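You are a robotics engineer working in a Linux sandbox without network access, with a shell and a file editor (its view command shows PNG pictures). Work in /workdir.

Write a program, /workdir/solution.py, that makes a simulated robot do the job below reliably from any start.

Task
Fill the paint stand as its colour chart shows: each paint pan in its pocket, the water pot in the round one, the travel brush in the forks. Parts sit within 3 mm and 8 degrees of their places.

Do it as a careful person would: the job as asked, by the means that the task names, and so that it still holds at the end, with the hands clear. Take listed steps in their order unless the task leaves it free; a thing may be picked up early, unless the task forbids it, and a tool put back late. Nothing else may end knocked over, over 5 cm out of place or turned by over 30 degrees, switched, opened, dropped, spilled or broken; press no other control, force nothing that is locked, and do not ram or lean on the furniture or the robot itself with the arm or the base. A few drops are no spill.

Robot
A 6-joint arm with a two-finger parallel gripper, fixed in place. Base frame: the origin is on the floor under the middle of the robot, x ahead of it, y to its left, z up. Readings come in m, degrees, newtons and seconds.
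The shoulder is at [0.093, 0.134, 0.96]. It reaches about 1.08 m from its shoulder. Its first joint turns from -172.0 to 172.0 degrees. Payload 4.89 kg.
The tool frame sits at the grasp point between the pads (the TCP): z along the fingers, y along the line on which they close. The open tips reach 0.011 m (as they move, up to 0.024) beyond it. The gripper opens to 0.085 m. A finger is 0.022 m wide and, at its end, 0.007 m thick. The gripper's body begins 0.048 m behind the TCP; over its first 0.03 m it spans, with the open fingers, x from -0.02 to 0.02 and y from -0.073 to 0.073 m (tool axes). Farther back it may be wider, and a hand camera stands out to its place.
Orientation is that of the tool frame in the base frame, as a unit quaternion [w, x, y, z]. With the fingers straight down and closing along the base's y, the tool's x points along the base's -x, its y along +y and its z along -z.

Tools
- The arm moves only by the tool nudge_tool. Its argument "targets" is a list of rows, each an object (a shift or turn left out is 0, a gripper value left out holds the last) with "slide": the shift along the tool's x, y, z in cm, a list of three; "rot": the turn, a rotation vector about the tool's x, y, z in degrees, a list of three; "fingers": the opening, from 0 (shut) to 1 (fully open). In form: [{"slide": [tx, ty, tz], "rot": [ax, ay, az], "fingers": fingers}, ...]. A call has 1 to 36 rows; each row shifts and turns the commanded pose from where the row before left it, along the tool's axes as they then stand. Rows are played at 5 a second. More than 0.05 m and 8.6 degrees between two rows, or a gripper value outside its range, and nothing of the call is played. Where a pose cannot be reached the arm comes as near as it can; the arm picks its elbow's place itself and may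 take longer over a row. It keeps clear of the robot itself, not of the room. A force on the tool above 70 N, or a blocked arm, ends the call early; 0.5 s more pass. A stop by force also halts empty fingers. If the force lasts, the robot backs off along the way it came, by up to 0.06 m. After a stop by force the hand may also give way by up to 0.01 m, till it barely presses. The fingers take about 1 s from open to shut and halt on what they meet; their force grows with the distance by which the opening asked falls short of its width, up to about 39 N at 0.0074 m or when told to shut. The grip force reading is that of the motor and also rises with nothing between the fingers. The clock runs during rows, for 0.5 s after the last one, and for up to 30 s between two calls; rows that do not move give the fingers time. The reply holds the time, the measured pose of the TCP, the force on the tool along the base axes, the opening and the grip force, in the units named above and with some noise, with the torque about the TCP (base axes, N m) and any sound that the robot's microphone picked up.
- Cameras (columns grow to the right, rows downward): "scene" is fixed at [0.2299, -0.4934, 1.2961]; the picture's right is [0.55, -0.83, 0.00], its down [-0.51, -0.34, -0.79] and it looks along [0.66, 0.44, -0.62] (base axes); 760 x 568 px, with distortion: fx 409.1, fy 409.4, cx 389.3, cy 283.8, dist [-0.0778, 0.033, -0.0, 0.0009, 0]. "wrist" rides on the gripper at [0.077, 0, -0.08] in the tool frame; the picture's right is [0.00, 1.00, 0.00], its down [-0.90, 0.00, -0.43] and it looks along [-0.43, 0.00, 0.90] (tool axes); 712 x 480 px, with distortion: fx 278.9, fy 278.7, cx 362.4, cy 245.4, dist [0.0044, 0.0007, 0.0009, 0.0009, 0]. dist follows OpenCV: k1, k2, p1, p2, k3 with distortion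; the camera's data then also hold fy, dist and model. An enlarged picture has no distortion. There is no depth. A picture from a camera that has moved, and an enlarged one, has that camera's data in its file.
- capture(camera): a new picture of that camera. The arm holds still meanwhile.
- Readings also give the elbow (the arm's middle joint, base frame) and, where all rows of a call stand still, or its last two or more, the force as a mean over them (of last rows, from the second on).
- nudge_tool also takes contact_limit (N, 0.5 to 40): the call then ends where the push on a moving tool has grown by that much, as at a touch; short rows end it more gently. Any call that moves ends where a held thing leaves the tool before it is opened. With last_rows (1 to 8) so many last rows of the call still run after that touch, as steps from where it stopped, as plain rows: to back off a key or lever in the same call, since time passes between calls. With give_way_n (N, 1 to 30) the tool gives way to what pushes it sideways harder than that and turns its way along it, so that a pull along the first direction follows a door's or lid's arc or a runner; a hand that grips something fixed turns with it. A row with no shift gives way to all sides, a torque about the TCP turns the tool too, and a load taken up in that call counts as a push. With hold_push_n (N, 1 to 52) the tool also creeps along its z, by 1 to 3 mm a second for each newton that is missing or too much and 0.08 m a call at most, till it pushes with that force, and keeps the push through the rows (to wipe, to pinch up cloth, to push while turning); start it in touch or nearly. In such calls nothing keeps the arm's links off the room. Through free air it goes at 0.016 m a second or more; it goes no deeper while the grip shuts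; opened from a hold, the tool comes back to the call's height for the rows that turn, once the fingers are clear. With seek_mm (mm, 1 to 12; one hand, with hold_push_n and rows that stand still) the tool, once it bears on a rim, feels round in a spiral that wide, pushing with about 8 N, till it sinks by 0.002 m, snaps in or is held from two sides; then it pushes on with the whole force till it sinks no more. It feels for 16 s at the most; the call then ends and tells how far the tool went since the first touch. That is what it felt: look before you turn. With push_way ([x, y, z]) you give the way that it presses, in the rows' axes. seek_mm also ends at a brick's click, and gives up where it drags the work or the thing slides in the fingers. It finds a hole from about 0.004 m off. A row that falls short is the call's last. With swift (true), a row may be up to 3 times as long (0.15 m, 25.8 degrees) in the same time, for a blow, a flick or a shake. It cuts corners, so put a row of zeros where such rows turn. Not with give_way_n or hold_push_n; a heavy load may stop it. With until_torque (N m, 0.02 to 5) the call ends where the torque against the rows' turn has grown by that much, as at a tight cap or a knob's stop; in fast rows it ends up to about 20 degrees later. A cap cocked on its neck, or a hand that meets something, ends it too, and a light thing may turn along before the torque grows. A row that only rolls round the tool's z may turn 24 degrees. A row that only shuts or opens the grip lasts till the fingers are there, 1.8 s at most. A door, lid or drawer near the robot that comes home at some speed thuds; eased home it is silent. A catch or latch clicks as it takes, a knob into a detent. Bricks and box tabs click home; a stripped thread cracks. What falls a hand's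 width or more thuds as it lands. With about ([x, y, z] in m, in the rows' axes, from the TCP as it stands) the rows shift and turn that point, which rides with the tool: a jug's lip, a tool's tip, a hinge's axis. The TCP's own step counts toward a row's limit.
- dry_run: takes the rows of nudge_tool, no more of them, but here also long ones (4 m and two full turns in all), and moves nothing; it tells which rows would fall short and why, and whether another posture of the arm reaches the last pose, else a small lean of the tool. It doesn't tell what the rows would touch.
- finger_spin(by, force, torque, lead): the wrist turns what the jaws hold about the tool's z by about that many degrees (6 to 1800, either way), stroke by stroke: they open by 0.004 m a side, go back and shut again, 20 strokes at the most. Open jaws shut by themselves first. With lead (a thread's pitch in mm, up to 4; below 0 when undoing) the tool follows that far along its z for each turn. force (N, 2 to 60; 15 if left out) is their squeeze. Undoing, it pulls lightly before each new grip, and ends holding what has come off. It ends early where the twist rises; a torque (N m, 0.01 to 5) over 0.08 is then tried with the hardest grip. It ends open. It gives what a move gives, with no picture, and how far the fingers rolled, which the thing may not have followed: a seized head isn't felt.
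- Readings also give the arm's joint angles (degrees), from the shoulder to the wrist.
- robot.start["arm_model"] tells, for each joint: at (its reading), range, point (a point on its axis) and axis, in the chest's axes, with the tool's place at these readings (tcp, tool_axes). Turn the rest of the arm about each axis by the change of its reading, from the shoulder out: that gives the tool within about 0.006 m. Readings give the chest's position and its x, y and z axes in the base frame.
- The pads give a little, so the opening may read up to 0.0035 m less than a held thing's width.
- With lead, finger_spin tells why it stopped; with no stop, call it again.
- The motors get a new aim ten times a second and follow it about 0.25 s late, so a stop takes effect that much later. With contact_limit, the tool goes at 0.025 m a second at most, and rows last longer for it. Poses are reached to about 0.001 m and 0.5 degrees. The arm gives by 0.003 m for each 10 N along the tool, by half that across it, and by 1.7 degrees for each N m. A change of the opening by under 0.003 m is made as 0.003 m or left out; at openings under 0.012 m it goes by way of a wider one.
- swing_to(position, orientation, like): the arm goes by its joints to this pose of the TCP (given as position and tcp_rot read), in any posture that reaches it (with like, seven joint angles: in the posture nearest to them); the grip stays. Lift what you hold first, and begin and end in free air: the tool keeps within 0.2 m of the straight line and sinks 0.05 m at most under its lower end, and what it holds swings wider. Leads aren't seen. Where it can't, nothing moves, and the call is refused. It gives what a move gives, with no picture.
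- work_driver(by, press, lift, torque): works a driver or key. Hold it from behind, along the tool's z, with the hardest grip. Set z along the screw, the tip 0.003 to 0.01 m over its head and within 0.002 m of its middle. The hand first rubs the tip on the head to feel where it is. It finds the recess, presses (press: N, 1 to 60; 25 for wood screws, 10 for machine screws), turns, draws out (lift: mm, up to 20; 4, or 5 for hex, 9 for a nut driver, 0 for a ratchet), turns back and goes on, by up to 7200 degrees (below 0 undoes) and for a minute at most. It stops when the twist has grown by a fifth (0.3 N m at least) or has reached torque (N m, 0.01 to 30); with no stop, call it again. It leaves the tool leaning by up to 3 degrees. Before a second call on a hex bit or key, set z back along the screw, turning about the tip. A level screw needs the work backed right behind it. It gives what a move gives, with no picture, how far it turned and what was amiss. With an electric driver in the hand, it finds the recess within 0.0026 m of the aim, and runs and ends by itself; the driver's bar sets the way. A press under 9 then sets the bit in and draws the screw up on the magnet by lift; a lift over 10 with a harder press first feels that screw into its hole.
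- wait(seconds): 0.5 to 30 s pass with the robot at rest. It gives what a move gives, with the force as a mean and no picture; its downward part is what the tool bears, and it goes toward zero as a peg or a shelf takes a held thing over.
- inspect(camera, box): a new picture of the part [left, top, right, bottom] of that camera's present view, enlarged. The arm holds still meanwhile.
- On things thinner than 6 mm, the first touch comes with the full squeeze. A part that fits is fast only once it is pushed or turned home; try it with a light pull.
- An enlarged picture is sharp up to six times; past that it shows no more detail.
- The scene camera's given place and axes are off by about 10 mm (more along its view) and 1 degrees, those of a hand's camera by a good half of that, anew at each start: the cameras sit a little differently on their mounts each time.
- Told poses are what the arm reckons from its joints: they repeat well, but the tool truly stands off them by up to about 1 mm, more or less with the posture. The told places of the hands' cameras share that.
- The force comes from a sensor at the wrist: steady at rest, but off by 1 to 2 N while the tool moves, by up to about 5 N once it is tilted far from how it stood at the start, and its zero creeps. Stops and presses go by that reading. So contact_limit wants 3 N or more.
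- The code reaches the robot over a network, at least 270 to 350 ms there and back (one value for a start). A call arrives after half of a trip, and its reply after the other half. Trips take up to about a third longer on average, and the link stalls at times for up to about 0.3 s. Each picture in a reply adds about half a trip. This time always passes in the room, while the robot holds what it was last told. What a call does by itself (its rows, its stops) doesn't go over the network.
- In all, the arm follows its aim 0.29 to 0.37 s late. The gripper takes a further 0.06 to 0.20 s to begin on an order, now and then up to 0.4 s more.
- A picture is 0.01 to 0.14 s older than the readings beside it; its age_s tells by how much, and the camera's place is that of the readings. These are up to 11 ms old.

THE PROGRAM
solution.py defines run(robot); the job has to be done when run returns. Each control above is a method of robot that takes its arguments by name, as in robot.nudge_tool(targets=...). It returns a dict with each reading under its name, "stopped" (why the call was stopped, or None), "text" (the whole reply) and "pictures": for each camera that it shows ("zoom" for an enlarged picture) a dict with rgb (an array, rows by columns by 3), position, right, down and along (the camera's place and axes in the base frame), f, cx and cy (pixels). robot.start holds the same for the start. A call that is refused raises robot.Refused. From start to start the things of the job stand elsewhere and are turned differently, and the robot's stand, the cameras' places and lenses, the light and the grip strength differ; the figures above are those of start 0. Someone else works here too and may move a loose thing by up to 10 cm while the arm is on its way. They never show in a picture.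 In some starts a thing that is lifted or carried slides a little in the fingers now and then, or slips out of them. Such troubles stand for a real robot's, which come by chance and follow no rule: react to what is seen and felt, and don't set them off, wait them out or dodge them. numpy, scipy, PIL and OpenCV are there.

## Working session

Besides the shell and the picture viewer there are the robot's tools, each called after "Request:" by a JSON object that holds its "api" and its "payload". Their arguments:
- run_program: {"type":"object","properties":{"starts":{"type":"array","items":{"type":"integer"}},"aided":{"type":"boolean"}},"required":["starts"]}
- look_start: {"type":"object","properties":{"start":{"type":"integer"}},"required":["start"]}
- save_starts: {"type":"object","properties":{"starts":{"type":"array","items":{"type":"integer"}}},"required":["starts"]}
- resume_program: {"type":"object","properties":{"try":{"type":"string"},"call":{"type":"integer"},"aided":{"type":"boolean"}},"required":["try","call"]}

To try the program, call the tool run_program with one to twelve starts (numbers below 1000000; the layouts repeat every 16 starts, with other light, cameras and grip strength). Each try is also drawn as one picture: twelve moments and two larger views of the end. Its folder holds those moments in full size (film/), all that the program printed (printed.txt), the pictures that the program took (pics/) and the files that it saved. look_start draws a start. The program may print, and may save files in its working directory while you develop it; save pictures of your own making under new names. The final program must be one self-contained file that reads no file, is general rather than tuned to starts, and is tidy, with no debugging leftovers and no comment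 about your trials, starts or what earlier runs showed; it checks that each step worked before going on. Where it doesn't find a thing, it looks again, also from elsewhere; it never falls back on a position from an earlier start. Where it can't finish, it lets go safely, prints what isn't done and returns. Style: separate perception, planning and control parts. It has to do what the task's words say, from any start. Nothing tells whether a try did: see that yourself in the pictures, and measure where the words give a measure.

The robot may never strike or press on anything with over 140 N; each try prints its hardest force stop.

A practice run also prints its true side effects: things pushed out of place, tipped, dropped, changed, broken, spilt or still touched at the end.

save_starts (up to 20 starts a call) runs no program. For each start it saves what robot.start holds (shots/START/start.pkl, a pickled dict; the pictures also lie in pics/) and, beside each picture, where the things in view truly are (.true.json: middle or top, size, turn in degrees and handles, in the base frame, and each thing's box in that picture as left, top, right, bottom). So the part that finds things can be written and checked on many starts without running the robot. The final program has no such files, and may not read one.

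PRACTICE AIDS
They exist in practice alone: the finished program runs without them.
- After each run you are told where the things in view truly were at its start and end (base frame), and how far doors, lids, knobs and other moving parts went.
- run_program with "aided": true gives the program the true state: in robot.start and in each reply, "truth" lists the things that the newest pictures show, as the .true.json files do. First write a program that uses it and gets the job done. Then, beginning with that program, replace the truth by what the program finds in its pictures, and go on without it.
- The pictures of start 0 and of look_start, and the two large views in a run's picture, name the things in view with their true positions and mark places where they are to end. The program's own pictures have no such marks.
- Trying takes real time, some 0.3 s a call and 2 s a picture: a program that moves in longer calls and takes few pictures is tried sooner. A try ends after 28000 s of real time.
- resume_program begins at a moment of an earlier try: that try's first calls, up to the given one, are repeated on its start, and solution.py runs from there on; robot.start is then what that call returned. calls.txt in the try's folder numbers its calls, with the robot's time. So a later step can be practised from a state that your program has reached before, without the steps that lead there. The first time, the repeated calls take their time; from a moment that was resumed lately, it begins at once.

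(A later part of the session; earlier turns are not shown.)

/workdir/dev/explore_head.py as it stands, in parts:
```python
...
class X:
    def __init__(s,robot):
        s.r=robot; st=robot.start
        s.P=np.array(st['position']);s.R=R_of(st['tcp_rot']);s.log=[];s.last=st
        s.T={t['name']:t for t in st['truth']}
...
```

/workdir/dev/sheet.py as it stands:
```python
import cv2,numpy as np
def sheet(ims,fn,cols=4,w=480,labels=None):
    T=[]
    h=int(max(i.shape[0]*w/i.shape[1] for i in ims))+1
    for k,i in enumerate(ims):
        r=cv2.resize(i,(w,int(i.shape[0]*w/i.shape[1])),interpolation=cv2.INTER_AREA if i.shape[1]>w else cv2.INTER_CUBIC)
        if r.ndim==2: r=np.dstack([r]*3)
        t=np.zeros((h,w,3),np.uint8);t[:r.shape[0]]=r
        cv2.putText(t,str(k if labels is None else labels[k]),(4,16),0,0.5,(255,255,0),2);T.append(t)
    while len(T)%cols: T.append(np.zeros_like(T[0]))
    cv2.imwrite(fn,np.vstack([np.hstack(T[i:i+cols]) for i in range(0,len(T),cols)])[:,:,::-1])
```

View /workdir/dev/a.png

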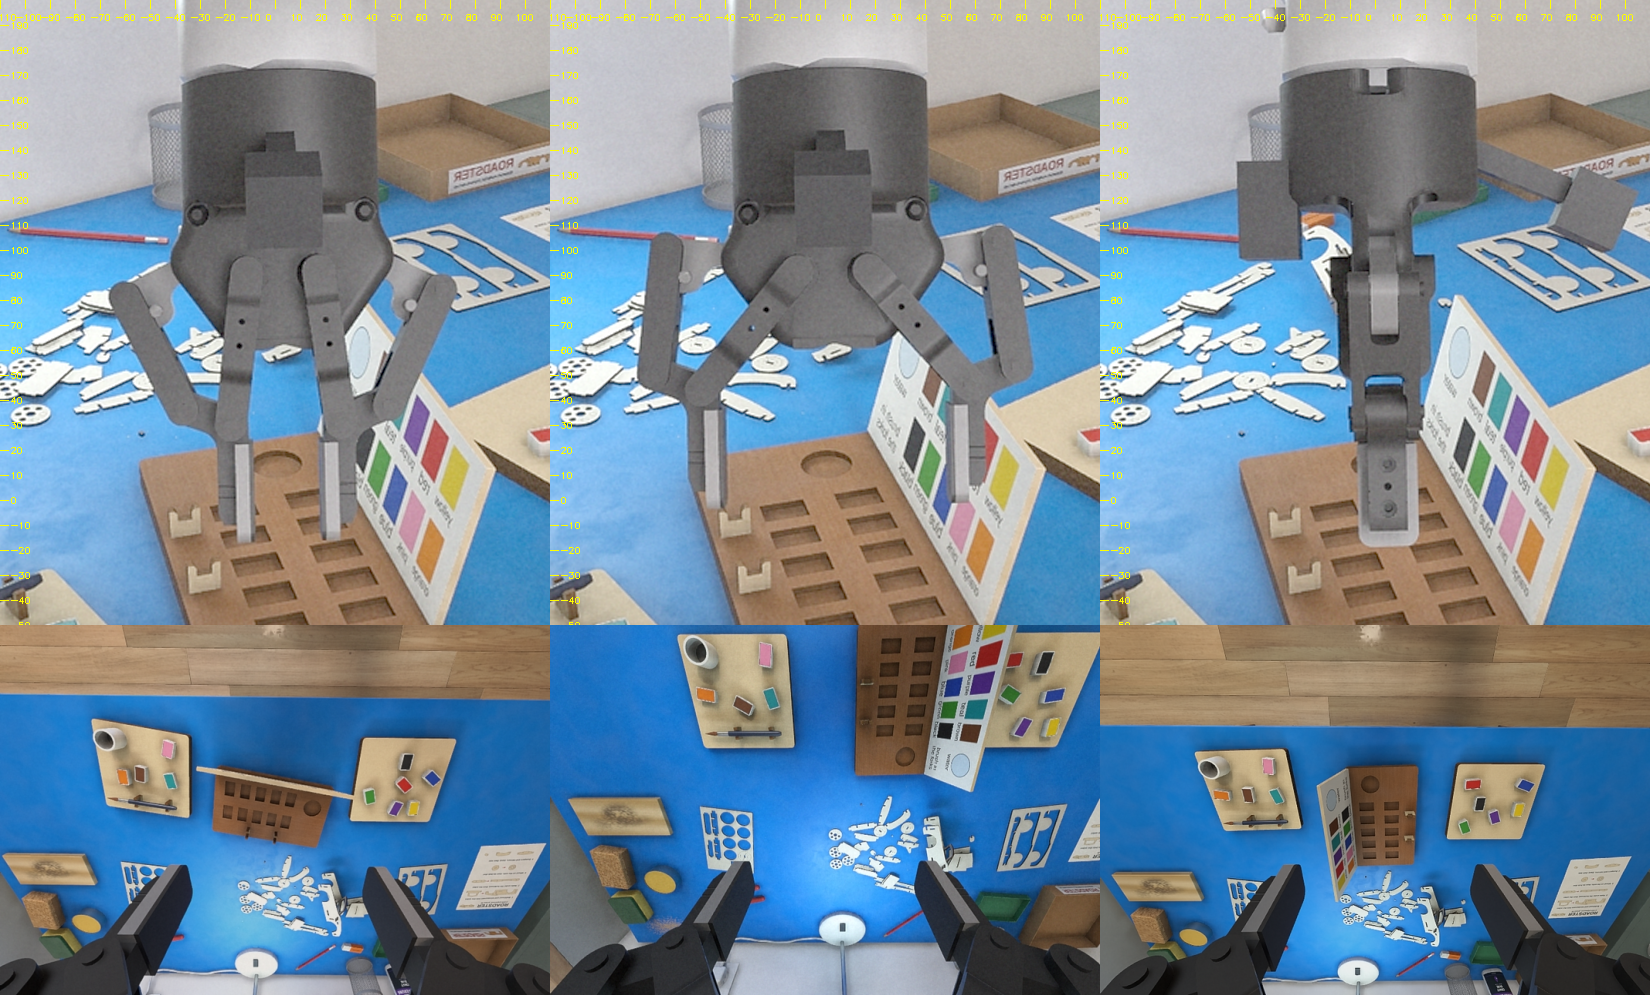

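```bash
cd /workdir; mkdir -p dev/src; cat > dev/src/1_models.py <<'E'
"""Fill the paint stand as its colour chart shows.

The hand camera finds the stand, is calibrated against it and reads the chart.
Each part is then picked, measured in the fingers, lowered into its place under
a force guard and checked in a new picture.

Sections: geometry, shapes, perception, planning, control, the job.
Lengths are in metres and angles in degrees; poses are 4 x 4 matrices.
"""
import itertools
from dataclasses import dataclass, field

import cv2
import numpy as np
from scipy import fft
from scipy.ndimage import gaussian_filter1d, maximum_filter
from scipy.optimize import linear_sum_assignment
from scipy.spatial.transform import Rotation

MM = 0.001
DEG = np.pi / 180
X, Y, Z = np.eye(3)


# =============================================================================
# Geometry
# =============================================================================

def frame(position=(0, 0, 0), rotation=np.eye(3)):
    pose = np.eye(4)
    pose[:3, :3], pose[:3, 3] = rotation, position
    return pose


def shift(x=0.0, y=0.0, z=0.0):
    return frame((x, y, z))


def turn(axis, degrees):
    return frame(rotation=cv2.Rodrigues(np.asarray(axis, float) * degrees * DEG)[0])


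def twist(step):
    """The pose made of a shift step[:3] and a rotation vector step[3:] (radians)."""
    return frame(step[:3], cv2.Rodrigues(np.array(step[3:6], float))[0])


def inverse(pose):
    return frame(-pose[:3, :3].T @ pose[:3, 3], pose[:3, :3].T)


def apply(pose, points):
    return np.asarray(points) @ pose[:3, :3].T + pose[:3, 3]


def unit(vectors):
    return vectors / np.maximum(np.linalg.norm(vectors, axis=-1, keepdims=True), 1e-12)


def raised(pose, height):
    return shift(z=height) @ pose


def bearing(vector):
    return np.arctan2(vector[1], vector[0]) / DEG


def angle_between(a, b):
    return np.arccos(np.clip(unit(a) @ unit(b), -1, 1)) / DEG


def distance(pose_a, pose_b):
    return np.linalg.norm(pose_a[:3, 3] - pose_b[:3, 3])


def rotation_between(pose_a, pose_b):
    """Rotation vector in degrees, in the axes of a, that leads from a to b."""
    return Rotation.from_matrix(pose_a[:3, :3].T @ pose_b[:3, :3]).as_rotvec(degrees=True)


def pointing_down(heading):
    """Fingers straight down, with the hand camera on the side of this heading."""
    return turn(Z, heading) @ turn(X, 180)


@dataclass
class Solid:
    """A box, or a cylinder round its own z."""
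    pose: np.ndarray
    half: np.ndarray
    round: bool = False

    @classmethod
    def spanning(cls, x, y, z, round=False):
        """From the ranges along the three axes, in millimetres."""
        ends = np.sort([x, y, z], axis=1) * MM
        return cls(frame(ends.mean(axis=1)), np.diff(ends)[:, 0] / 2, round)

    def moved(self, pose):
        return Solid(pose @ self.pose, self.half, self.round)

    def corners(self):
        return apply(self.pose, self.half * list(itertools.product((-1, 1), repeat=3)))

    def distance(self, points):
        """Signed distance of points from the surface."""
        local = np.abs(apply(inverse(self.pose), points))
        if self.round:
            over = np.c_[np.hypot(local[:, 0], local[:, 1]), local[:, 2]] - self.half[1:]
        else:
            over = local - self.half
        return np.linalg.norm(np.maximum(over, 0), axis=1) + np.minimum(over.max(axis=1), 0)

    def hides(self, eye, points, margin):
        """Which of the points lie behind or inside the solid, seen from the eye."""
        back = inverse(self.pose)
        start = apply(back, eye)
        rays = apply(back, points) - start + 1e-12
        ends = [(side * (self.half + margin) - start) / rays for side in (-1, 1)]
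        enter, leave = np.minimum(*ends).max(axis=1), np.maximum(*ends).min(axis=1)
        return (enter < leave) & (enter < 1) & (leave > 0)

    def skin(self, spacing):
        """Points that cover the surface."""
        ticks = [np.linspace(-h, h, int(np.ceil(2 * h / spacing)) + 1) for h in self.half]
        points = np.stack(np.meshgrid(*ticks), axis=-1).reshape(-1, 3)
        points = points[np.isclose(np.abs(points), self.half).any(axis=1)]
        if self.round:
            radius = np.hypot(points[:, 0], points[:, 1])
            points[:, :2] *= (self.half[0] / np.maximum(radius, self.half[0]))[:, None]
        return apply(self.pose, points)


# Colour changes that mark an edge, as weights on red, green and blue.
LIGHTER = np.array([1, 1, 1]) / 3
BLUER = np.array([-0.5, 0, 0.5])
WHITER = np.array([0, 0.3, 0.7])
ANY_CHANGE = np.zeros(3)


@dataclass
class Outline:
    """Samples of edges: each has a direction along it, one across it, and the
    colour change met in crossing it (either way round unless it is signed)."""
    points: np.ndarray
    along: np.ndarray
    across: np.ndarray
    tint: np.ndarray
    signed: np.ndarray

    @classmethod
    def of(cls, points, along, across, tint, signed=True):
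        points = np.atleast_2d(points)
        spread = [np.broadcast_to(v, points.shape) for v in (along, across, tint)]
        return cls(points, *spread, np.full(len(points), signed and bool(np.any(tint))))

    @classmethod
    def line(cls, start, end, across, tint, signed=True, spacing=4 * MM, trim=1.5 * MM):
        start, end = np.asarray(start, float), np.asarray(end, float)
        length, along = np.linalg.norm(end - start), unit(end - start)
        steps = np.linspace(trim, length - trim, max(2, int(round(length / spacing))))
        return cls.of(start + steps[:, None] * along, along, across, tint, signed)

    @classmethod
    def rectangle(cls, width, length, tint, **options):
        sides = []
        for out, along, depth, span in ((X, Y, width, length), (Y, X, length, width)):
            for way in (out, -out):
                middle = way * depth / 2
                sides.append(cls.line(middle - along * span / 2, middle + along * span / 2,
                                      way, tint, **options))
        return cls.join(sides)

    @classmethod
    def circle(cls, radius, tint, signed=True, count=36):
        angles = np.linspace(0, 2 * np.pi, count, endpoint=False)
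        out = np.c_[np.cos(angles), np.sin(angles), 0 * angles]
        return cls.of(radius * out, np.cross(Z, out), out, tint, signed)

    @classmethod
    def join(cls, outlines):
        return cls(*(np.concatenate(same) for same in zip(*(vars(o).values() for o in outlines))))

    def moved(self, pose):
        rotation = pose[:3, :3].T
        return Outline(apply(pose, self.points), self.along @ rotation, self.across @ rotation,
                       self.tint, self.signed)

    def where(self, keep):
        return Outline(*(values[keep] for values in vars(self).values()))


# =============================================================================
# Shapes of the hand and of the kit
# =============================================================================

class Hand:
    """The gripper, in the tool frame."""
    WIDEST = 85 * MM
    LINK = 57.5 * MM

    @classmethod
    def reach(cls, opening):
        """How far the finger tips stand beyond the tool's origin."""
        return np.sqrt(cls.LINK ** 2 - (opening / 2 - 5.5 * MM) ** 2) - 33 * MM

    @classmethod
    def fingers(cls, opening):
        inner, tip = opening / 2 / MM, cls.reach(opening) / MM
        solids = []
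        for side in (-1, 1):
            for half, thick, low, high in ((11, 7, 0, 40), (8, 13.5, 7, 42), (14, 32, 42, 62)):
                solids.append(Solid.spanning((-half, half), (side * inner, side * (inner + thick)),
                                             (tip - low, tip - high)))
            solids.append(Solid.spanning((-20, 20), (side * min(inner, 7), side * (inner + 38)),
                                         (tip - 60, tip - 74)))
        return solids

    BODY = [Solid.spanning((-20, 20), (-73, 73), (-95, -48)),
            Solid.spanning((-39, 39), (-39, 39), (-240, -92), round=True),
            Solid.spanning((-58, -32), (-20, 20), (-128, -84))]
    CAMERA = Solid.spanning((58, 108), (-20, 20), (-132, -72))


class Board:
    """A square board that loose parts lie on. Origin: the middle of its top."""
    SIDE, THICK = 170 * MM, 16 * MM
    SOLID = Solid.spanning((-85, 85), (-85, 85), (-16, 0))
    PATTERN = Outline.rectangle(SIDE, SIDE, BLUER, spacing=6 * MM, trim=8 * MM)

    @classmethod
    def outline(cls, eye):
        return slab_outline(cls.PATTERN, eye, cls.THICK)


def slab_outline(top_edges, eye, thick):
    """Where a slab borders on the table: at its foot on the sides that face the eye."""
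    facing = np.sum((eye - top_edges.points) * top_edges.across, axis=1) > 0
    return Outline.join([top_edges.where(~facing), top_edges.where(facing).moved(shift(z=-thick))])


class Stand:
    """Origin: the middle of the base's top; y points to the chart, x to its right."""
    THICK, POCKET_DEPTH = 18 * MM, 5 * MM
    COLUMNS = (-88 + 31 * np.arange(5)) * MM
    POCKETS = [shift(x, y) for y, x in itertools.product((34 * MM, -18 * MM), COLUMNS)]
    ROUND_POCKET = shift(84 * MM, 24 * MM)
    BRUSH_SEAT = shift(-14 * MM, -55 * MM, 16.5 * MM)
    CHART = shift(y=64.4 * MM) @ turn(X, 75.3)
    CHART_HEIGHT, CHART_THICK = 112 * MM, 5 * MM
    SWATCHES = [shift(x, y) for y, x in itertools.product((87 * MM, 35.7 * MM), COLUMNS)]

    BASE_SOLID = Solid.spanning((-118, 118), (-70, 70), (-18, 0))
    CHART_SOLID = Solid.spanning((-118, 118), (0, 112), (-5, 0)).moved(CHART)
    FORK_SOLIDS = [Solid.spanning((x - 3, x + 3), (-65, -45), (0, 20)) for x in (-44, 16)]

    RECESSES = Outline.join(
        [Outline.rectangle(19.4 * MM, 30.25 * MM, LIGHTER, trim=2.5 * MM).moved(p) for p in POCKETS]
        + [Outline.circle(18.2 * MM, LIGHTER, count=28).moved(ROUND_POCKET)])
    BORDER = Outline.rectangle(236 * MM, 140 * MM, BLUER, spacing=5 * MM, trim=9 * MM)
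    BORDER = BORDER.where(BORDER.points[:, 1] < 60 * MM)
    CHART_FOOT = Outline.line(-118 * MM * X, 118 * MM * X, Y, WHITER, spacing=7 * MM).moved(CHART)
    PRINT = Outline.join([Outline.rectangle(23.9 * MM, 32 * MM, ANY_CHANGE, spacing=9 * MM, trim=4 * MM)
                          .moved(s) for s in SWATCHES]).moved(CHART)
    PATTERN = Outline.join([RECESSES, BORDER])

    @classmethod
    def outline(cls, eye):
        edges = Outline.join([cls.RECESSES, slab_outline(cls.BORDER, eye, cls.THICK)])
        for solid in cls.FORK_SOLIDS + [cls.CHART_SOLID]:
            edges = edges.where(~solid.hides(eye, edges.points, 1.5 * MM))
        if unit(apply(inverse(cls.CHART), eye))[2] > 0.2:
            edges = Outline.join([edges, cls.CHART_FOOT, cls.PRINT])
        return edges


class Pan:
    """Origin: the middle of its foot; y along its length, z up."""
    WIDTH, LENGTH, HEIGHT, TAPER = 19 * MM, 30 * MM, 13 * MM, 0.6 * MM
    PAINT = (17 * MM, 28 * MM)
    SOLID = Solid.spanning((-9.5, 9.5), (-15, 15), (0, 13))
    PATTERN = Outline.rectangle(17.6 * MM, 28.6 * MM, ANY_CHANGE, spacing=2 * MM)
    PATTERN_HEIGHT, YAW_RANGE = HEIGHT, 180

    @classmethod
    def paint_outline(cls, colour):
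        tint = np.maximum(1.15 * max(colour.max(), 150) - colour, 0)
        edges = Outline.rectangle(*cls.PAINT, tint / tint.sum(), spacing=1.5 * MM)
        return edges.moved(shift(z=cls.HEIGHT - 0.2 * MM))

    @classmethod
    def silhouette(cls, eye):
        """The edges of the shell that have a seen face on one side only."""
        signs = np.array([(1, 1), (-1, 1), (-1, -1), (1, -1)])
        top = np.c_[signs * (cls.WIDTH / 2, cls.LENGTH / 2), [cls.HEIGHT] * 4]
        foot = np.c_[top[:, :2] - signs * cls.TAPER, [0] * 4]
        walls = [unit(np.cross(foot[i - 1] - top[i - 1], top[i] - top[i - 1])) for i in range(4)]
        edges = []
        for i in range(4):
            for start, end, faces in ((top[i - 1], top[i], (walls[i], Z)),
                                      (foot[i - 1], foot[i], (walls[i], -Z)),
                                      (foot[i - 1], top[i - 1], (walls[i], walls[i - 1]))):
                seen = [face @ (eye - start) > 0 for face in faces]
                if seen[0] != seen[1]:
                    out = unit(faces[0] + faces[1])
                    inset = 0.4 * MM * out * (start[2] != end[2])
                    edges.append(Outline.line(start - inset, end - inset, out, ANY_CHANGE,
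                                              spacing=2 * MM, trim=2 * MM))
        return Outline.join(edges)


class Pot:
    """Origin: the middle of its foot; z up."""
    RADIUS, BORE, HEIGHT = 18 * MM, 15 * MM, 32 * MM
    SOLID = Solid.spanning((-18, 18), (-18, 18), (0, 32), round=True)
    PATTERN = Outline.join([Outline.circle(RADIUS, ANY_CHANGE, count=48),
                            Outline.circle(BORE, LIGHTER, count=48)])
    PATTERN_HEIGHT, YAW_RANGE = HEIGHT, 0

    @classmethod
    def outline(cls, eye):
        ring = Outline.circle(cls.RADIUS, ANY_CHANGE, count=60)
        near = np.sum((eye - ring.points) * ring.across, axis=1) > 0
        rim = shift(z=cls.HEIGHT)
        edges = [Outline.circle(cls.BORE, LIGHTER, count=40).moved(rim),
                 ring.where(~near).moved(rim), ring.where(near)]
        offset = np.hypot(eye[0], eye[1])
        if offset > 2.5 * cls.RADIUS:
            for side in (-1, 1):
                out = apply(turn(Z, bearing(eye) + side * np.arccos(cls.RADIUS / offset) / DEG), X)
                foot = cls.RADIUS * out
                edges.append(Outline.line(foot, foot + cls.HEIGHT * Z, out, ANY_CHANGE))
        return Outline.join(edges)


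class Brush:
    """Origin: on its axis, midway between the points where it rests; x to the tip."""
    RADIUS, FERRULE_RADIUS = 4.5 * MM, 3.5 * MM
    BUTT, SHOULDER, HAIR, TIP = np.array([-48.3, 44.8, 64.7, 86.2]) * MM
    REST_HEIGHT = 16.5 * MM
    SOLID = Solid.spanning((-48.3, 86.2), (-4.5, 4.5), (-4.5, 4.5))
    REST_SOLIDS = [Solid.spanning((x - 3, x + 3), (-10, 10), (-16.5, 3.5)) for x in (-30, 30)]
    PATTERN_HEIGHT, YAW_RANGE = 0, 360

    @classmethod
    def outline(cls, eye):
        up = unit(eye * (0, 1, 1))
        profile = [((cls.BUTT, 3 * MM), (cls.BUTT + 7 * MM, cls.RADIUS), BLUER),
                   ((cls.BUTT + 7 * MM, cls.RADIUS), (cls.SHOULDER, cls.RADIUS), BLUER),
                   ((cls.SHOULDER, cls.FERRULE_RADIUS), (cls.HAIR, cls.FERRULE_RADIUS), BLUER),
                   ((cls.HAIR + 6 * MM, 3.8 * MM), (cls.TIP, 0.3 * MM), ANY_CHANGE)]
        edges = [Outline.line(a * X + r * out, b * X + s * out, out, tint, signed=False, spacing=3 * MM)
                 for (a, r), (b, s), tint in profile for out in (np.cross(X, up), -np.cross(X, up))]
        for x, radius, tint in ((cls.BUTT, 3 * MM, ANY_CHANGE),
                                (cls.SHOULDER, cls.RADIUS if eye[0] < cls.SHOULDER else cls.FERRULE_RADIUS,
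                                 LIGHTER),
                                (cls.HAIR, cls.FERRULE_RADIUS, -BLUER)):
            side = -up if x == cls.BUTT and eye[0] < x else up
            spokes = np.array([apply(turn(X, a), side) for a in np.linspace(-45, 45, 8)])
            edges.append(Outline.of(x * X + radius * spokes, np.cross(X, spokes), X, tint))
        return Outline.join(edges)


Brush.PATTERN = Brush.outline(Z)
E
cat > dev/src/2_perception.py <<'E'


# =============================================================================
# Perception
# =============================================================================

class View:
    """An enlarged, hence undistorted, picture of the hand camera."""

    def __init__(self, picture, tool, opening, mount_error):
        self.image = picture["rgb"].astype(np.float32)
        self.size = np.array(self.image.shape[1::-1])
        self.focal = picture["f"]
        self.centre = np.array([picture["cx"], picture["cy"]])
        self.told = camera_pose(picture)
        self.tool, self.opening = tool, opening
        self.pose = self.told @ mount_error

    @property
    def eye(self):
        return self.pose[:3, 3]

    def pixels(self, local):
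        """Where points given in the camera's own axes appear."""
        return self.focal * local[..., :2] / np.maximum(local[..., 2:], 1e-3) + self.centre

    def project(self, points):
        return self.pixels(apply(inverse(self.pose), points))

    def holds(self, pixels, border=2):
        return np.all((pixels >= border) & (pixels < self.size - border), axis=-1)

    def sample(self, pixels):
        grid = np.atleast_3d(pixels).reshape(-1, pixels.shape[-2], 2).astype(np.float32)
        colours = cv2.remap(self.image, grid, None, cv2.INTER_LINEAR, borderMode=cv2.BORDER_REPLICATE)
        return colours.reshape(pixels.shape[:-1] + (3,))

    def colour(self, points):
        return np.median(self.sample(self.project(points)), axis=0)

    def hidden(self, points, screens=(), margin=1.5 * MM):
        """Which points are out of the picture, or behind the hand or one of the screens."""
        hidden = ~self.holds(self.project(points))
        hand = [solid.moved(self.tool) for solid in Hand.fingers(self.opening) + Hand.BODY]
        for solid in hand + list(screens):
            hidden |= solid.hides(self.eye, points, margin)
        return hidden

    def ground_at(self, pixels, height):
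        rays = np.c_[(pixels - self.centre) / self.focal, np.ones(len(pixels))] @ self.pose[:3, :3].T
        return self.eye + rays * (height - self.eye[2]) / np.minimum(rays[:, 2:], -0.3)


def camera_pose(picture):
    axes = np.array([picture["right"], picture["down"], picture["along"]]).T
    return frame(picture["position"], Rotation.from_matrix(axes).as_matrix())


def patch(pose, width, length, count=7):
    """A grid of points on the xy plane of a pose."""
    x, y = np.meshgrid(np.linspace(-width / 2, width / 2, count), np.linspace(-length / 2, length / 2, count))
    return apply(pose, np.c_[x.ravel(), y.ravel(), np.zeros(x.size)])


# --- finding outlines anywhere on a level plane ------------------------------

class PlanView:
    """A picture resampled onto a level plane, as if seen from straight above."""

    def __init__(self, view, height, cell, around=None, radius=0.55):
        corners = view.ground_at(view.size * np.array([(0, 0), (0, 1), (1, 0), (1, 1)]), height)[:, :2]
        around = corners.mean(axis=0) if around is None else around[:2]
        self.low = np.maximum(corners.min(axis=0), around - radius)
        high = np.maximum(np.minimum(corners.max(axis=0), around + radius), self.low + 8 * cell)
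        x, y = np.meshgrid(*(np.arange(a, b, cell) for a, b in zip(self.low, high)), indexing="ij")
        self.height, self.cell = height, cell
        self.points = np.stack([x, y, np.full_like(x, height)], axis=-1)
        pixels = view.project(self.points).astype(np.float32)
        blur = 0.45 * cell * view.focal / abs(view.eye[2] - height)
        self.image = cv2.remap(cv2.GaussianBlur(view.image, (0, 0), blur), pixels, None,
                               cv2.INTER_LINEAR, borderMode=cv2.BORDER_REPLICATE)
        self.seen = view.holds(pixels)

    def edge_field(self):
        """Edge strength (0 to 1) and doubled edge direction as complex numbers."""
        image = np.log(self.image + 20)
        slope = cv2.Sobel(image, -1, 0, 1) + 1j * cv2.Sobel(image, -1, 1, 0)
        edges = np.mean((slope / 8) ** 2, axis=2) * self.seen
        edges = edges / (np.abs(edges) + 0.025 ** 2)
        return cv2.GaussianBlur(edges.real, (0, 0), 0.7) + 1j * cv2.GaussianBlur(edges.imag, (0, 0), 0.7)

    def search(self, pattern, yaw_range, count, allowed=True):
        """The level poses at which a flat outline meets the most edges, best first."""
        extent = np.linalg.norm(pattern.points[:, :2], axis=1).max() / self.cell
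        rows, columns = self.seen.shape
        shape = [fft.next_fast_len(int(n + extent) + 2) for n in (rows, columns)]
        spectrum = fft.fft2(self.edge_field().astype(np.complex64), shape)
        best, best_yaw = np.full((rows, columns), -1.0), np.zeros((rows, columns))
        for yaw in np.arange(0, max(yaw_range, 1), min(2 / extent / DEG, 8)):
            turned = pattern.moved(turn(Z, yaw))
            normal = turned.along[:, 1] - 1j * turned.along[:, 0]
            kernel = np.zeros(shape, np.complex64)
            np.add.at(kernel, tuple(np.round(turned.points[:, :2] / self.cell).astype(int).T), normal ** 2)
            score = fft.ifft2(spectrum * np.conj(fft.fft2(kernel))).real[:rows, :columns] / len(normal)
            best_yaw[score > best] = yaw
            best = np.maximum(best, score)
        best *= self.seen & allowed
        peaks = np.argwhere((best == maximum_filter(best, int(extent / 3) * 2 + 1)) & (best > 0.15))
        peaks = sorted(map(tuple, peaks), key=lambda peak: -best[peak])[:count]
        return [frame(self.points[peak]) @ turn(Z, best_yaw[peak]) for peak in peaks]


# --- fitting outlines to a fraction of a pixel -------------------------------

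def find_edges(view, outline, reach):
    """Searches across each sample of an outline, given in the camera's axes.

    Returns the pixels of the edges, their normals, and which were found."""
    start = view.pixels(outline.points)
    along = unit(view.pixels(outline.points + 0.1 * MM * outline.along) - start)
    normal = along[:, ::-1] * (1, -1)
    towards = view.pixels(outline.points + 0.1 * MM * outline.across) - start
    normal *= np.where(np.sum(towards * normal, axis=1) < 0, -1, 1)[:, None]
    span = max(reach * view.focal / np.median(outline.points[:, 2]), 1.5)
    offsets = np.arange(-np.ceil(span) - 3, np.ceil(span) + 3.1, 0.5)
    track = start[:, None] + offsets[:, None] * normal[:, None]
    profile = np.mean([view.sample(track + side * along[:, None]) for side in (-2, -1, 0, 1, 2)], axis=0)
    slope = 2 * gaussian_filter1d(profile, 1.5, axis=1, order=1)
    change = np.einsum("nsc,nc->ns", slope, outline.tint)
    change = np.where(outline.signed[:, None], change, np.abs(change))
    change = np.where(outline.tint.any(axis=1)[:, None], change, np.linalg.norm(slope, axis=2) / 1.7)
    crest = (change >= np.roll(change, 1, axis=1)) & (change >= np.roll(change, -1, axis=1))
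    rating = change * crest * (np.abs(offsets) <= span) * (1 - 0.4 * (offsets / span) ** 2)
    best = np.clip(rating.argmax(axis=1), 1, len(offsets) - 2)
    index = np.arange(len(best))
    before, peak, after = (change[index, best + k] for k in (-1, 0, 1))
    offset = offsets[best] + np.clip(0.25 * (before - after) / np.minimum(before - 2 * peak + after, -1e-6),
                                     -0.5, 0.5)
    found = (rating[index, best] > 0) & (peak > 1.0 + 0.01 * profile.mean(axis=(1, 2)))
    return start + offset[:, None] * normal, normal, found & view.holds(start, span + 3)


@dataclass
class Fit:
    pose: np.ndarray
    support: float          # the share of the seen outline that lies on edges
    seen: float             # the share of the outline that was in view
    mount_step: np.ndarray = field(default_factory=lambda: np.eye(4))


def fit_outline(views, outline_from, pose, spread, reaches, screens=(), mount_spread=0.0, margin=1.5 * MM):
    """Moves a pose until the outline lies on the edges in all the views.

    spread: how far the pose may be off, along (m) and about (radians) its own axes.
    mount_spread: the same for the camera on the hand, which is then fitted too.
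    reaches: how far to look for edges, round by round."""
    spreads = np.r_[spread, np.zeros(6) + mount_spread]
    free = np.flatnonzero(spreads)
    steps = np.zeros(12)

    def in_camera(view, steps):
        return inverse(view.pose @ twist(steps[6:])) @ pose @ twist(steps[:6])

    def misses(sights, steps):
        return np.concatenate([
            np.sum((view.pixels(apply(in_camera(view, steps), points)) - edge) * normal, axis=1) * scale
            for view, points, edge, normal, scale in sights])

    for reach in reaches:
        sights, seen, total = [], 0, 0
        for view in views:
            local = in_camera(view, steps)
            outline = outline_from(inverse(local)[:3, 3])
            total += len(outline.points)
            outline = outline.where(~view.hidden(apply(view.pose @ local, outline.points), screens, margin))
            seen += len(outline.points)
            if len(outline.points):
                moved = outline.moved(local)
                edge, normal, found = find_edges(view, moved, reach)
                sights.append((view, outline.points[found], edge[found], normal[found],
                               moved.points[found, 2] / view.focal))
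        count = sum(len(sight[1]) for sight in sights)
        if count < 12:
            return Fit(pose, 0.0, seen / total)
        grain = np.median(np.concatenate([sight[4] for sight in sights]))
        noise = max(reach / 5, 0.4 * grain)
        trust = min(1.0, 40 * len(views) / count) / noise ** 2
        for _ in range(4):
            miss = misses(sights, steps)
            slopes = np.column_stack([(misses(sights, steps + 1e-6 * np.eye(12)[k]) - miss) / 1e-6
                                      for k in free])
            weighted = slopes.T * (trust / (1 + (miss / noise) ** 2))
            prior = 1 / spreads[free] ** 2
            steps[free] -= np.linalg.solve(weighted @ slopes + np.diag(prior),
                                           weighted @ miss + prior * steps[free])
    support = np.sum(np.abs(misses(sights, steps)) < max(grain, 0.3 * MM)) / seen
    return Fit(pose @ twist(steps[:6]), support, seen / total, twist(steps[6:]))


def spread_of(x, y, z, about_x, about_y, about_z):
    """Millimetres and degrees as a spread for fit_outline."""
    return np.array([x * MM, y * MM, z * MM, about_x * DEG, about_y * DEG, about_z * DEG])


def narrowing(widest, narrowest=0.7):
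    """Search reaches that shrink from round to round, from millimetres."""
    rounds = int(np.ceil(np.log(widest / narrowest) / np.log(1.6))) + 1
    return np.r_[np.geomspace(widest, narrowest, rounds), narrowest] * MM


# --- the stand, its chart and the boards -------------------------------------

def warmth(colours):
    """Near -1 for the blue table, about 0 for white and above that for wood."""
    return (colours[..., 0] - colours[..., 2]) / (colours[..., 0] + colours[..., 2] + 10)


def find_stand(view, heights, screens_at=lambda pose: ()):
    """The best fit of the stand anywhere in a view, or None."""
    fits = []
    for height in heights:
        plan = PlanView(view, height, 2 * MM)
        wood = cv2.blur(warmth(plan.image), (31, 31)) > 0.1
        for pose in plan.search(Stand.PATTERN, 360, 3, wood):
            fits.append(fit_outline([view], Stand.outline, pose, spread_of(9, 9, 20, 0.7, 0.7, 5),
                                    narrowing(6, 1.5), screens_at(pose)))
    fits = [fit for fit in fits if fit.support > 0.55 and fit.seen > 0.25]
    return max(fits, key=lambda fit: fit.support * np.sqrt(fit.seen), default=None)


def find_boards(view, height, screens):
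    plan = PlanView(view, height, 2.5 * MM)
    wood = cv2.blur(warmth(plan.image), (41, 41)) > 0
    boards = []
    for pose in plan.search(Board.PATTERN, 90, 8, wood):
        fit = fit_outline([view], Board.outline, pose, spread_of(9, 9, 0, 0, 0, 5), narrowing(8, 2), screens)
        if fit.support > 0.7 and fit.seen > 0.4 and all(distance(fit.pose, b) > 0.1 for b in boards):
            boards.append(fit.pose)
    return boards


def shade(colour, white):
    """A colour as numbers that depend little on the light: lightness and two chromas."""
    red, green, blue = np.minimum(colour / white, 1.2)
    level = max(red, green, blue) + 0.25
    return np.array([0.3 * (red + green + blue), (red - green) / level, ((red + green) / 2 - blue) / level])


def read_chart(views, stand):
    """The shades of the chart's swatches, in the order of the pockets (None if unseen)."""
    shades = []
    for swatch in Stand.SWATCHES:
        pose = stand @ Stand.CHART @ swatch
        paint = patch(pose, 16 * MM, 24 * MM)
        paper = np.vstack([patch(pose @ shift(x=side * 15.5 * MM), 2 * MM, 24 * MM) for side in (-1, 1)])
        readings = [shade(view.colour(paint), view.colour(paper)) for view in views
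                    if unit(apply(inverse(pose), view.eye))[2] > 0.15
                    and not view.hidden(np.vstack([paint, paper]), margin=4 * MM).any()]
        shades.append(np.median(readings, axis=0) if readings else None)
    return shades


# --- the loose parts ---------------------------------------------------------

@dataclass
class Sighting:
    pose: np.ndarray
    support: float
    shade: np.ndarray = None


def pan_outline(view, pose):
    """The outline function of the upright pan that stands at about this pose."""
    paint = Pan.paint_outline(view.colour(patch(pose @ shift(z=Pan.HEIGHT), 9 * MM, 16 * MM)))
    return lambda eye: paint


def pan_shade(view, pose):
    """The shade of the paint, or None unless it is even and has a white rim."""
    top = pose @ shift(z=Pan.HEIGHT)
    paint = view.sample(view.project(patch(top, 13 * MM, 23 * MM)))
    rim = Outline.rectangle(18.1 * MM, 29.1 * MM, ANY_CHANGE).points
    rim = view.sample(view.project(apply(top, rim)))
    colour = np.median(paint, axis=0)
    white = rim[np.argsort(rim.min(axis=1))[len(rim) // 2:]].mean(axis=0)
    even = np.percentile(np.abs(paint - colour).max(axis=1), 80) < 30
    framed = np.percentile(rim.min(axis=1), 25) > colour.min() + 15 and white.min() > 0.68 * white.max()
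    return shade(colour, white) if even and framed else None


def see_pan(view, pose, spread, reaches, screens=()):
    fit = fit_outline([view], pan_outline(view, pose), pose, spread, reaches, screens, margin=0.0)
    paint = pan_shade(view, fit.pose) if fit.support > 0.75 and fit.seen > 0.8 else None
    return None if paint is None else Sighting(fit.pose, fit.support, paint)


def see_pot(view, pose, spread, reaches, screens=()):
    fit = fit_outline([view], Pot.outline, pose, spread * (1, 1, 1, 1, 1, 0), reaches, screens)
    rim = view.colour(apply(fit.pose @ shift(z=Pot.HEIGHT), Outline.circle(16.5 * MM, ANY_CHANGE).points))
    white = rim.min() > 0.68 * rim.max()
    return Sighting(fit.pose, fit.support) if white and fit.support > 0.6 and fit.seen > 0.5 else None


def see_brush(view, pose, spread, reaches, screens=()):
    fit = fit_outline([view], Brush.outline, pose, spread * (1, 1, 1, 0, 1, 1), reaches, screens)
    handle = view.colour(patch(fit.pose, 80 * MM, 6 * MM))
    dark = handle[0] < handle[2] + 8 and handle.max() < 170
    return Sighting(fit.pose, fit.support) if dark and fit.support > 0.6 and fit.seen > 0.5 else None


SEE = {Pan: see_pan, Pot: see_pot, Brush: see_brush}


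def find_parts(view, shape, height, screens, around=None, radius=0.3):
    """Sightings of upright parts of one shape whose origin lies at about this height."""
    plan = PlanView(view, height + shape.PATTERN_HEIGHT, 1 * MM, around, radius)
    allowed = True
    if shape is Brush:
        smooth = cv2.blur(plan.image, (5, 5))
        allowed = (smooth[..., 0] < smooth[..., 2] + 8) & (smooth.max(axis=2) < 170)
    sightings = []
    for pose in plan.search(shape.PATTERN, shape.YAW_RANGE, 24 if shape is Pan else 4, allowed):
        sighting = SEE[shape](view, raised(pose, -shape.PATTERN_HEIGHT), spread_of(4, 4, 3, 0, 0, 8),
                              narrowing(2.5), screens)
        if sighting and all(distance(sighting.pose, other.pose) > 10 * MM for other in sightings):
            sightings.append(sighting)
    return sorted(sightings, key=lambda sighting: -sighting.support)
E
cat > dev/off.py <<'E'
"""offline helpers"""
import sys,glob,pickle,json,time,numpy as np,cv2
sys.path.insert(0,'/workdir/dev')
from sheet import sheet
src=''.join(open(f).read() for f in sorted(glob.glob('/workdir/dev/src/[0-9]*.py')))
import types
S=types.ModuleType('S');sys.modules['S']=S;exec(compile(src,'sol','exec'),S.__dict__)
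globals().update({k:v for k,v in S.__dict__.items() if not k.startswith('__')})
NOM=frame((0.077,0,-0.08),np.array([[0,1,0],[-0.9028,0,-0.4301],[-0.4301,0,0.9028]]).T)
def mkview(pic,opening=0.085,err=np.eye(4)): return View(pic,camera_pose(pic)@inverse(NOM),opening,err)
def draw(view,items,k=1):
    im=cv2.resize(view.image.astype(np.uint8),None,fx=k,fy=k,interpolation=cv2.INTER_CUBIC)
    for pts,col in items:
        for p in (view.project(pts)+.5)*k-.5:
            if np.abs(p).max()<5000: cv2.circle(im,tuple(np.round(p*16).astype(int)),14,col,-1,cv2.LINE_AA,4)
    return im
def opts(view,fn,pose): return apply(pose,fn(apply(inverse(pose),view.eye)).points)
def show(p): return np.round(p[:3,3],4).tolist(),round(bearing(p[:3,0]),1),round(angle_between(p[:3,2],Z),1)
E
cat > dev/t1.py <<'E'
from off import *
ims=[]
for s in(0,4,6,10):
    L=pickle.load(open(f'/workdir/runs/007_start{s}/log.pkl','rb'));v=mkview(L[-1]['pic'])
    t=time.time();f=find_stand(v,[.768]);print(s,show(f.pose),f.support,f.seen,time.time()-t)
    t=time.time();B=find_boards(v,f.pose[2,3]-.002,[Stand.CHART_SOLID.moved(f.pose)]);print([show(b) for b in B],time.time()-t)
L=pickle.load(open(f'/workdir/runs/004_start1/log.pkl','rb'))
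V=[mkview(l['pic']) for l in L if l['tag']=='stand']
f=find_stand(mkview(L[13]['pic']),[.768]);print(show(f.pose))
for idx in([0,3,5,7,10],[1,4,6,8,11],range(13)):
    t=time.time()
    F=[find_stand(V[i],[f.pose[2,3]]) for i in list(idx)[:2]];print([(round(x.support,2),round(x.seen,2)) for x in F])
    g=fit_outline([V[i] for i in idx],Stand.outline,f.pose,spread_of(20,20,20,2,2,3),narrowing(9),mount_spread=spread_of(8,8,12,1,1,1))
    print(show(g.pose),g.support,np.round(g.mount_step[:3,3]*1e3,2),np.round(rotation_between(np.eye(4),g.mount_step),2),time.time()-t)
V=[mkview(l['pic'],err=g.mount_step) for l in L if l['tag']=='stand']
print(np.round(read_chart(V,g.pose),2))
for l in L[18:23]:
    v=mkview(l['pic'],err=g.mount_step);it=[]
    for sh,h in((Pan,.766),(Pot,.766),(Brush,.7825)):
        t=time.time();R=find_parts(v,sh,h,[])
        for r in R: print(sh.__name__,show(r.pose),round(r.support,2),None if r.shade is None else np.round(r.shade,2))
    print(time.time()-t)
E
cd dev; python3 t1.py
```

```text
0 ([0.8403, -0.0851, 0.7744], np.float64(20.0), np.float64(0.5)) 1.0 1.0 1.3810975551605225
[([0.8181, 0.1894, 0.7724], np.float64(87.8), np.float64(0.0)), ([0.814, -0.3, 0.7724], np.float64(-1.3), np.float64(0.0))] 0.21790528297424316
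4 ([0.9313, -0.0625, 0.7776], np.float64(79.0), np.float64(0.1)) 1.0 1.0 1.3188917636871338
[([0.8498, -0.3054, 0.7756], np.float64(80.1), np.float64(0.0)), ([0.8709, 0.1934, 0.7756], np.float64(89.4), np.float64(0.0))] 0.23288440704345703
6 ([0.7371, 0.0742, 0.7712], np.float64(1.7), np.float64(0.5)) 0.9942748091603053 0.9307282415630551 1.400630235671997
[([0.7191, -0.194, 0.7692], np.float64(0.2), np.float64(0.0))] 0.2462005615234375
10 ([0.9568, -0.0336, 0.7751], np.float64(-178.4), np.float64(0.6)) 0.9946332737030411 1.0 1.3963239192962646
[([0.9184, 0.1938, 0.7731], np.float64(89.9), np.float64(0.0)), ([0.8931, -0.3011, 0.7731], np.float64(1.6), np.float64(0.0))] 0.23728108406066895
([0.7634, -0.119, 0.7577], np.float64(-89.9), np.float64(0.6))
[(np.float64(0.97), 0.9), (np.float64(0.99), 0.93)]
([0.7639, -0.1205, 0.7694], np.float64(-89.6), np.float64(0.2)) 0.6363989134652697 [-0.71 10.99 -9.53] [ 1.23  0.05 -0.46] 0.7890458106994629
[(np.float64(0.99), 0.95), (np.float64(0.98), 0.96)]
([0.7567, -0.1133, 0.7685], np.float64(-90.3), np.float64(0.2)) 0.9742228961334344 [  7.3    1.   -13.36] [ 0.48 -0.31  0.23] 1.1141786575317383
[(np.float64(0.97), 0.9), (np.float64(0.99), 0.95)]
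([0.7567, -0.1134, 0.7687], np.float64(-90.5), np.float64(0.2)) 0.9702926396689329 [  6.94   1.17 -13.57] [ 0.48 -0.29  0.45] 1.4208571910858154
[[ 0.58  0.11  0.59]
 [ 0.38  0.59  0.32]
 [ 0.39  0.22 -0.35]
 [ 0.41 -0.51 -0.29]
 [ 0.28  0.25  0.24]
 [ 0.48  0.36  0.5 ]
 [ 0.69  0.31  0.02]
 [ 0.36 -0.13 -0.51]
 [ 0.32 -0.38  0.25]
 [ 0.16  0.01 -0.01]]
Pan ([0.7739, -0.2918, 0.7651], np.float64(104.8), np.float64(0.0)) 1.0 [ 0.47 -0.45 -0.27]
Pan ([0.7676, -0.4002, 0.7645], np.float64(169.6), np.float64(0.0)) 1.0 [0.54 0.33 0.46]
Pan ([0.7699, -0.348, 0.7637], np.float64(84.8), np.float64(0.0)) 1.0 [0.33 0.22 0.22]
Pan ([0.7138, -0.2941, 0.7682], np.float64(79.8), np.float64(0.0)) 1.0 [0.71 0.29 0.01]
Pot ([0.7115, -0.39, 0.765], np.float64(0.0), np.float64(0.0)) 0.99 None
Brush ([0.8294, -0.3279, 0.7796], np.float64(-90.3), np.float64(0.0)) 0.94 None
0.7238385677337646
Pan ([0.7738, -0.2918, 0.7641], np.float64(104.8), np.float64(0.0)) 1.0 [ 0.45 -0.46 -0.27]
Pan ([0.7675, -0.401, 0.7626], np.float64(169.7), np.float64(0.0)) 1.0 [0.57 0.31 0.46]
Pan ([0.7697, -0.3485, 0.7622], np.float64(84.8), np.float64(0.0)) 1.0 [0.34 0.23 0.23]
Pan ([0.714, -0.2937, 0.7676], np.float64(79.7), np.float64(0.0)) 1.0 [0.72 0.3  0.01]
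Pot ([0.7111, -0.3904, 0.7642], np.float64(0.0), np.float64(0.0)) 0.95 None
Brush ([0.8291, -0.3282, 0.779], np.float64(-90.2), np.float64(0.0)) 1.0 None
1.0058810710906982
Pan ([0.7738, -0.2915, 0.7639], np.float64(104.8), np.float64(0.0)) 1.0 [ 0.45 -0.46 -0.27]
Pan ([0.7673, -0.4004, 0.7634], np.float64(169.6), np.float64(0.0)) 1.0 [0.56 0.32 0.45]
Pan ([0.7695, -0.3481, 0.7625], np.float64(84.7), np.float64(0.0)) 1.0 [0.34 0.22 0.22]
Pan ([0.7143, -0.2936, 0.7674], np.float64(79.8), np.float64(0.0)) 1.0 [0.7  0.3  0.01]
Pot ([0.711, -0.39, 0.7645], np.float64(0.0), np.float64(0.0)) 1.0 None
Brush ([0.8289, -0.3279, 0.7789], np.float64(-90.2), np.float64(0.0)) 0.99 None
0.8380992412567139
Pan ([0.7749, -0.2922, 0.764], np.float64(104.9), np.float64(0.0)) 1.0 [ 0.52 -0.41 -0.25]
Pan ([0.7725, -0.35, 0.7608], np.float64(85.0), np.float64(0.0)) 1.0 [0.37 0.21 0.21]
Pan ([0.7131, -0.2934, 0.7678], np.float64(79.9), np.float64(0.0)) 1.0 [0.72 0.3  0.02]
Pan ([0.7703, -0.403, 0.761], np.float64(169.6), np.float64(0.0)) 1.0 [0.56 0.3  0.46]
Pot ([0.7122, -0.3908, 0.7646], np.float64(0.0), np.float64(0.0)) 0.95 None
Brush ([0.8317, -0.3292, 0.7787], np.float64(-90.3), np.float64(0.0)) 0.89 None
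1.3633677959442139
Pan ([0.768, -0.4004, 0.7636], np.float64(169.6), np.float64(0.0)) 1.0 [0.56 0.32 0.46]
Pan ([0.7747, -0.2914, 0.7625], np.float64(104.9), np.float64(0.0)) 1.0 [ 0.5  -0.44 -0.26]
Pan ([0.7707, -0.3482, 0.7612], np.float64(84.8), np.float64(0.0)) 1.0 [0.36 0.22 0.22]
Pan ([0.7136, -0.2939, 0.7667], np.float64(79.9), np.float64(0.0)) 1.0 [0.75 0.28 0.01]
Pot ([0.7116, -0.3901, 0.7649], np.float64(0.0), np.float64(0.0)) 1.0 None
Brush ([0.8301, -0.3279, 0.7785], np.float64(-90.3), np.float64(0.0)) 0.94 None
1.2301220893859863
```

```bash
cd /workdir/dev; cat > t2.py <<'E'
from off import *
import matplotlib
E
python3 t2.py 2>&1 | tail -1; cat > t2.py <<'E'
from off import *
err=twist(np.r_[6.94e-3,1.17e-3,-13.57e-3,np.radians([.48,-.29,.3])])
L=pickle.load(open(f'/workdir/runs/004_start1/log.pkl','rb'))[18:21]+pickle.load(open(f'/workdir/runs/006_start1/log.pkl','rb'))[2:3]
import os
for n in('022',):
    j=json.load(open(f'/workdir/runs/003_start1/pics/{n}_zoom.json'));j['rgb']=cv2.imread(f'/workdir/runs/003_start1/pics/{n}_zoom.png')[:,:,::-1];L.append(dict(pic=j))
for l in L:
    v=mkview(l['pic'],err=err)
    R=find_parts(v,Pan,.766,[]);print('f',v.focal,'h',round(v.eye[2]-.779,3))
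    for r in sorted(R,key=lambda r:r.shade[0]):
        out=[];fn=pan_outline(v,r.pose);im=v.image.copy()
        for g in(1,1.6,2.2):
            v.image=255*(im/255)**g
            f=fit_outline([v],fn,r.pose,spread_of(4,4,30,0,0,8),narrowing(1.2),margin=0);out.append(round((f.pose[2,3]-.7663)*1e3,1))
        v.image=im
        print('   ',np.round(r.shade,2),out)
    if v.focal>1000:
        r=R[0];top=frame(np.r_[r.pose[:2,3],.7793],r.pose[:3,:3])
        for d,h in((X,8.5),(-X,8.5),(Y,14),(-Y,14)):
            s=np.arange(-.8,1.5,.15);P=apply(top,(h+s)[:,None]*MM*d)
            print(np.round(v.sample(v.project(P))[:,1]).astype(int))
E
python3 t2.py
```

```text
ModuleNotFoundError: No module named 'matplotlib'
f 523.6 h 0.244
    [0.33 0.22 0.22] [np.float64(-2.8), np.float64(-1.5), np.float64(-0.4)]
    [ 0.47 -0.45 -0.27] [np.float64(-1.4), np.float64(-0.1), np.float64(0.8)]
    [0.54 0.33 0.46] [np.float64(-1.9), np.float64(-0.7), np.float64(0.2)]
    [0.71 0.29 0.01] [np.float64(1.9), np.float64(2.1), np.float64(2.3)]
f 523.6 h 0.254
    [0.34 0.23 0.23] [np.float64(-4.3), np.float64(-2.9), np.float64(-1.8)]
    [ 0.45 -0.46 -0.27] [np.float64(-2.3), np.float64(-1.2), np.float64(-0.4)]
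    [0.57 0.31 0.46] [np.float64(-4.0), np.float64(-2.5), np.float64(-1.4)]
    [0.72 0.3  0.01] [np.float64(1.4), np.float64(1.8), np.float64(2.1)]
f 523.6 h 0.251
    [0.34 0.22 0.22] [np.float64(-4.0), np.float64(-2.7), np.float64(-1.6)]
    [ 0.45 -0.46 -0.27] [np.float64(-2.6), np.float64(-1.3), np.float64(-0.3)]
    [0.56 0.32 0.45] [np.float64(-3.1), np.float64(-1.8), np.float64(-1.0)]
    [0.7  0.3  0.01] [np.float64(1.2), np.float64(1.5), np.float64(1.8)]
f 1388.4 h 0.166
    [0.69 0.3  0.03] [np.float64(-0.5), np.float64(-0.2), np.float64(0.2)]
[136 132 124 112  98  91 131 185 215 226 223 211 192 176 166 163]
[117 104  91 101 141 175 202 221 231 227 212 182 162 159 159 158]
[144 143 125  94  88 129 185 209 224 242 255 250 211 166 163 163]
[121 104  92 113 149 198 235 243 237 227 214 188 145 126 124 123]
f 558.9 h 0.154
    [0.35 0.21 0.2 ] [np.float64(-1.4), np.float64(-0.5), np.float64(0.1)]
    [ 0.52 -0.44 -0.25] [np.float64(-0.4), np.float64(0.3), np.float64(0.8)]
    [0.56 0.31 0.45] [np.float64(-0.6), np.float64(-0.1), np.float64(0.4)]
    [0.73 0.29 0.02] [np.float64(2.6), np.float64(2.9), np.float64(3.1)]
```

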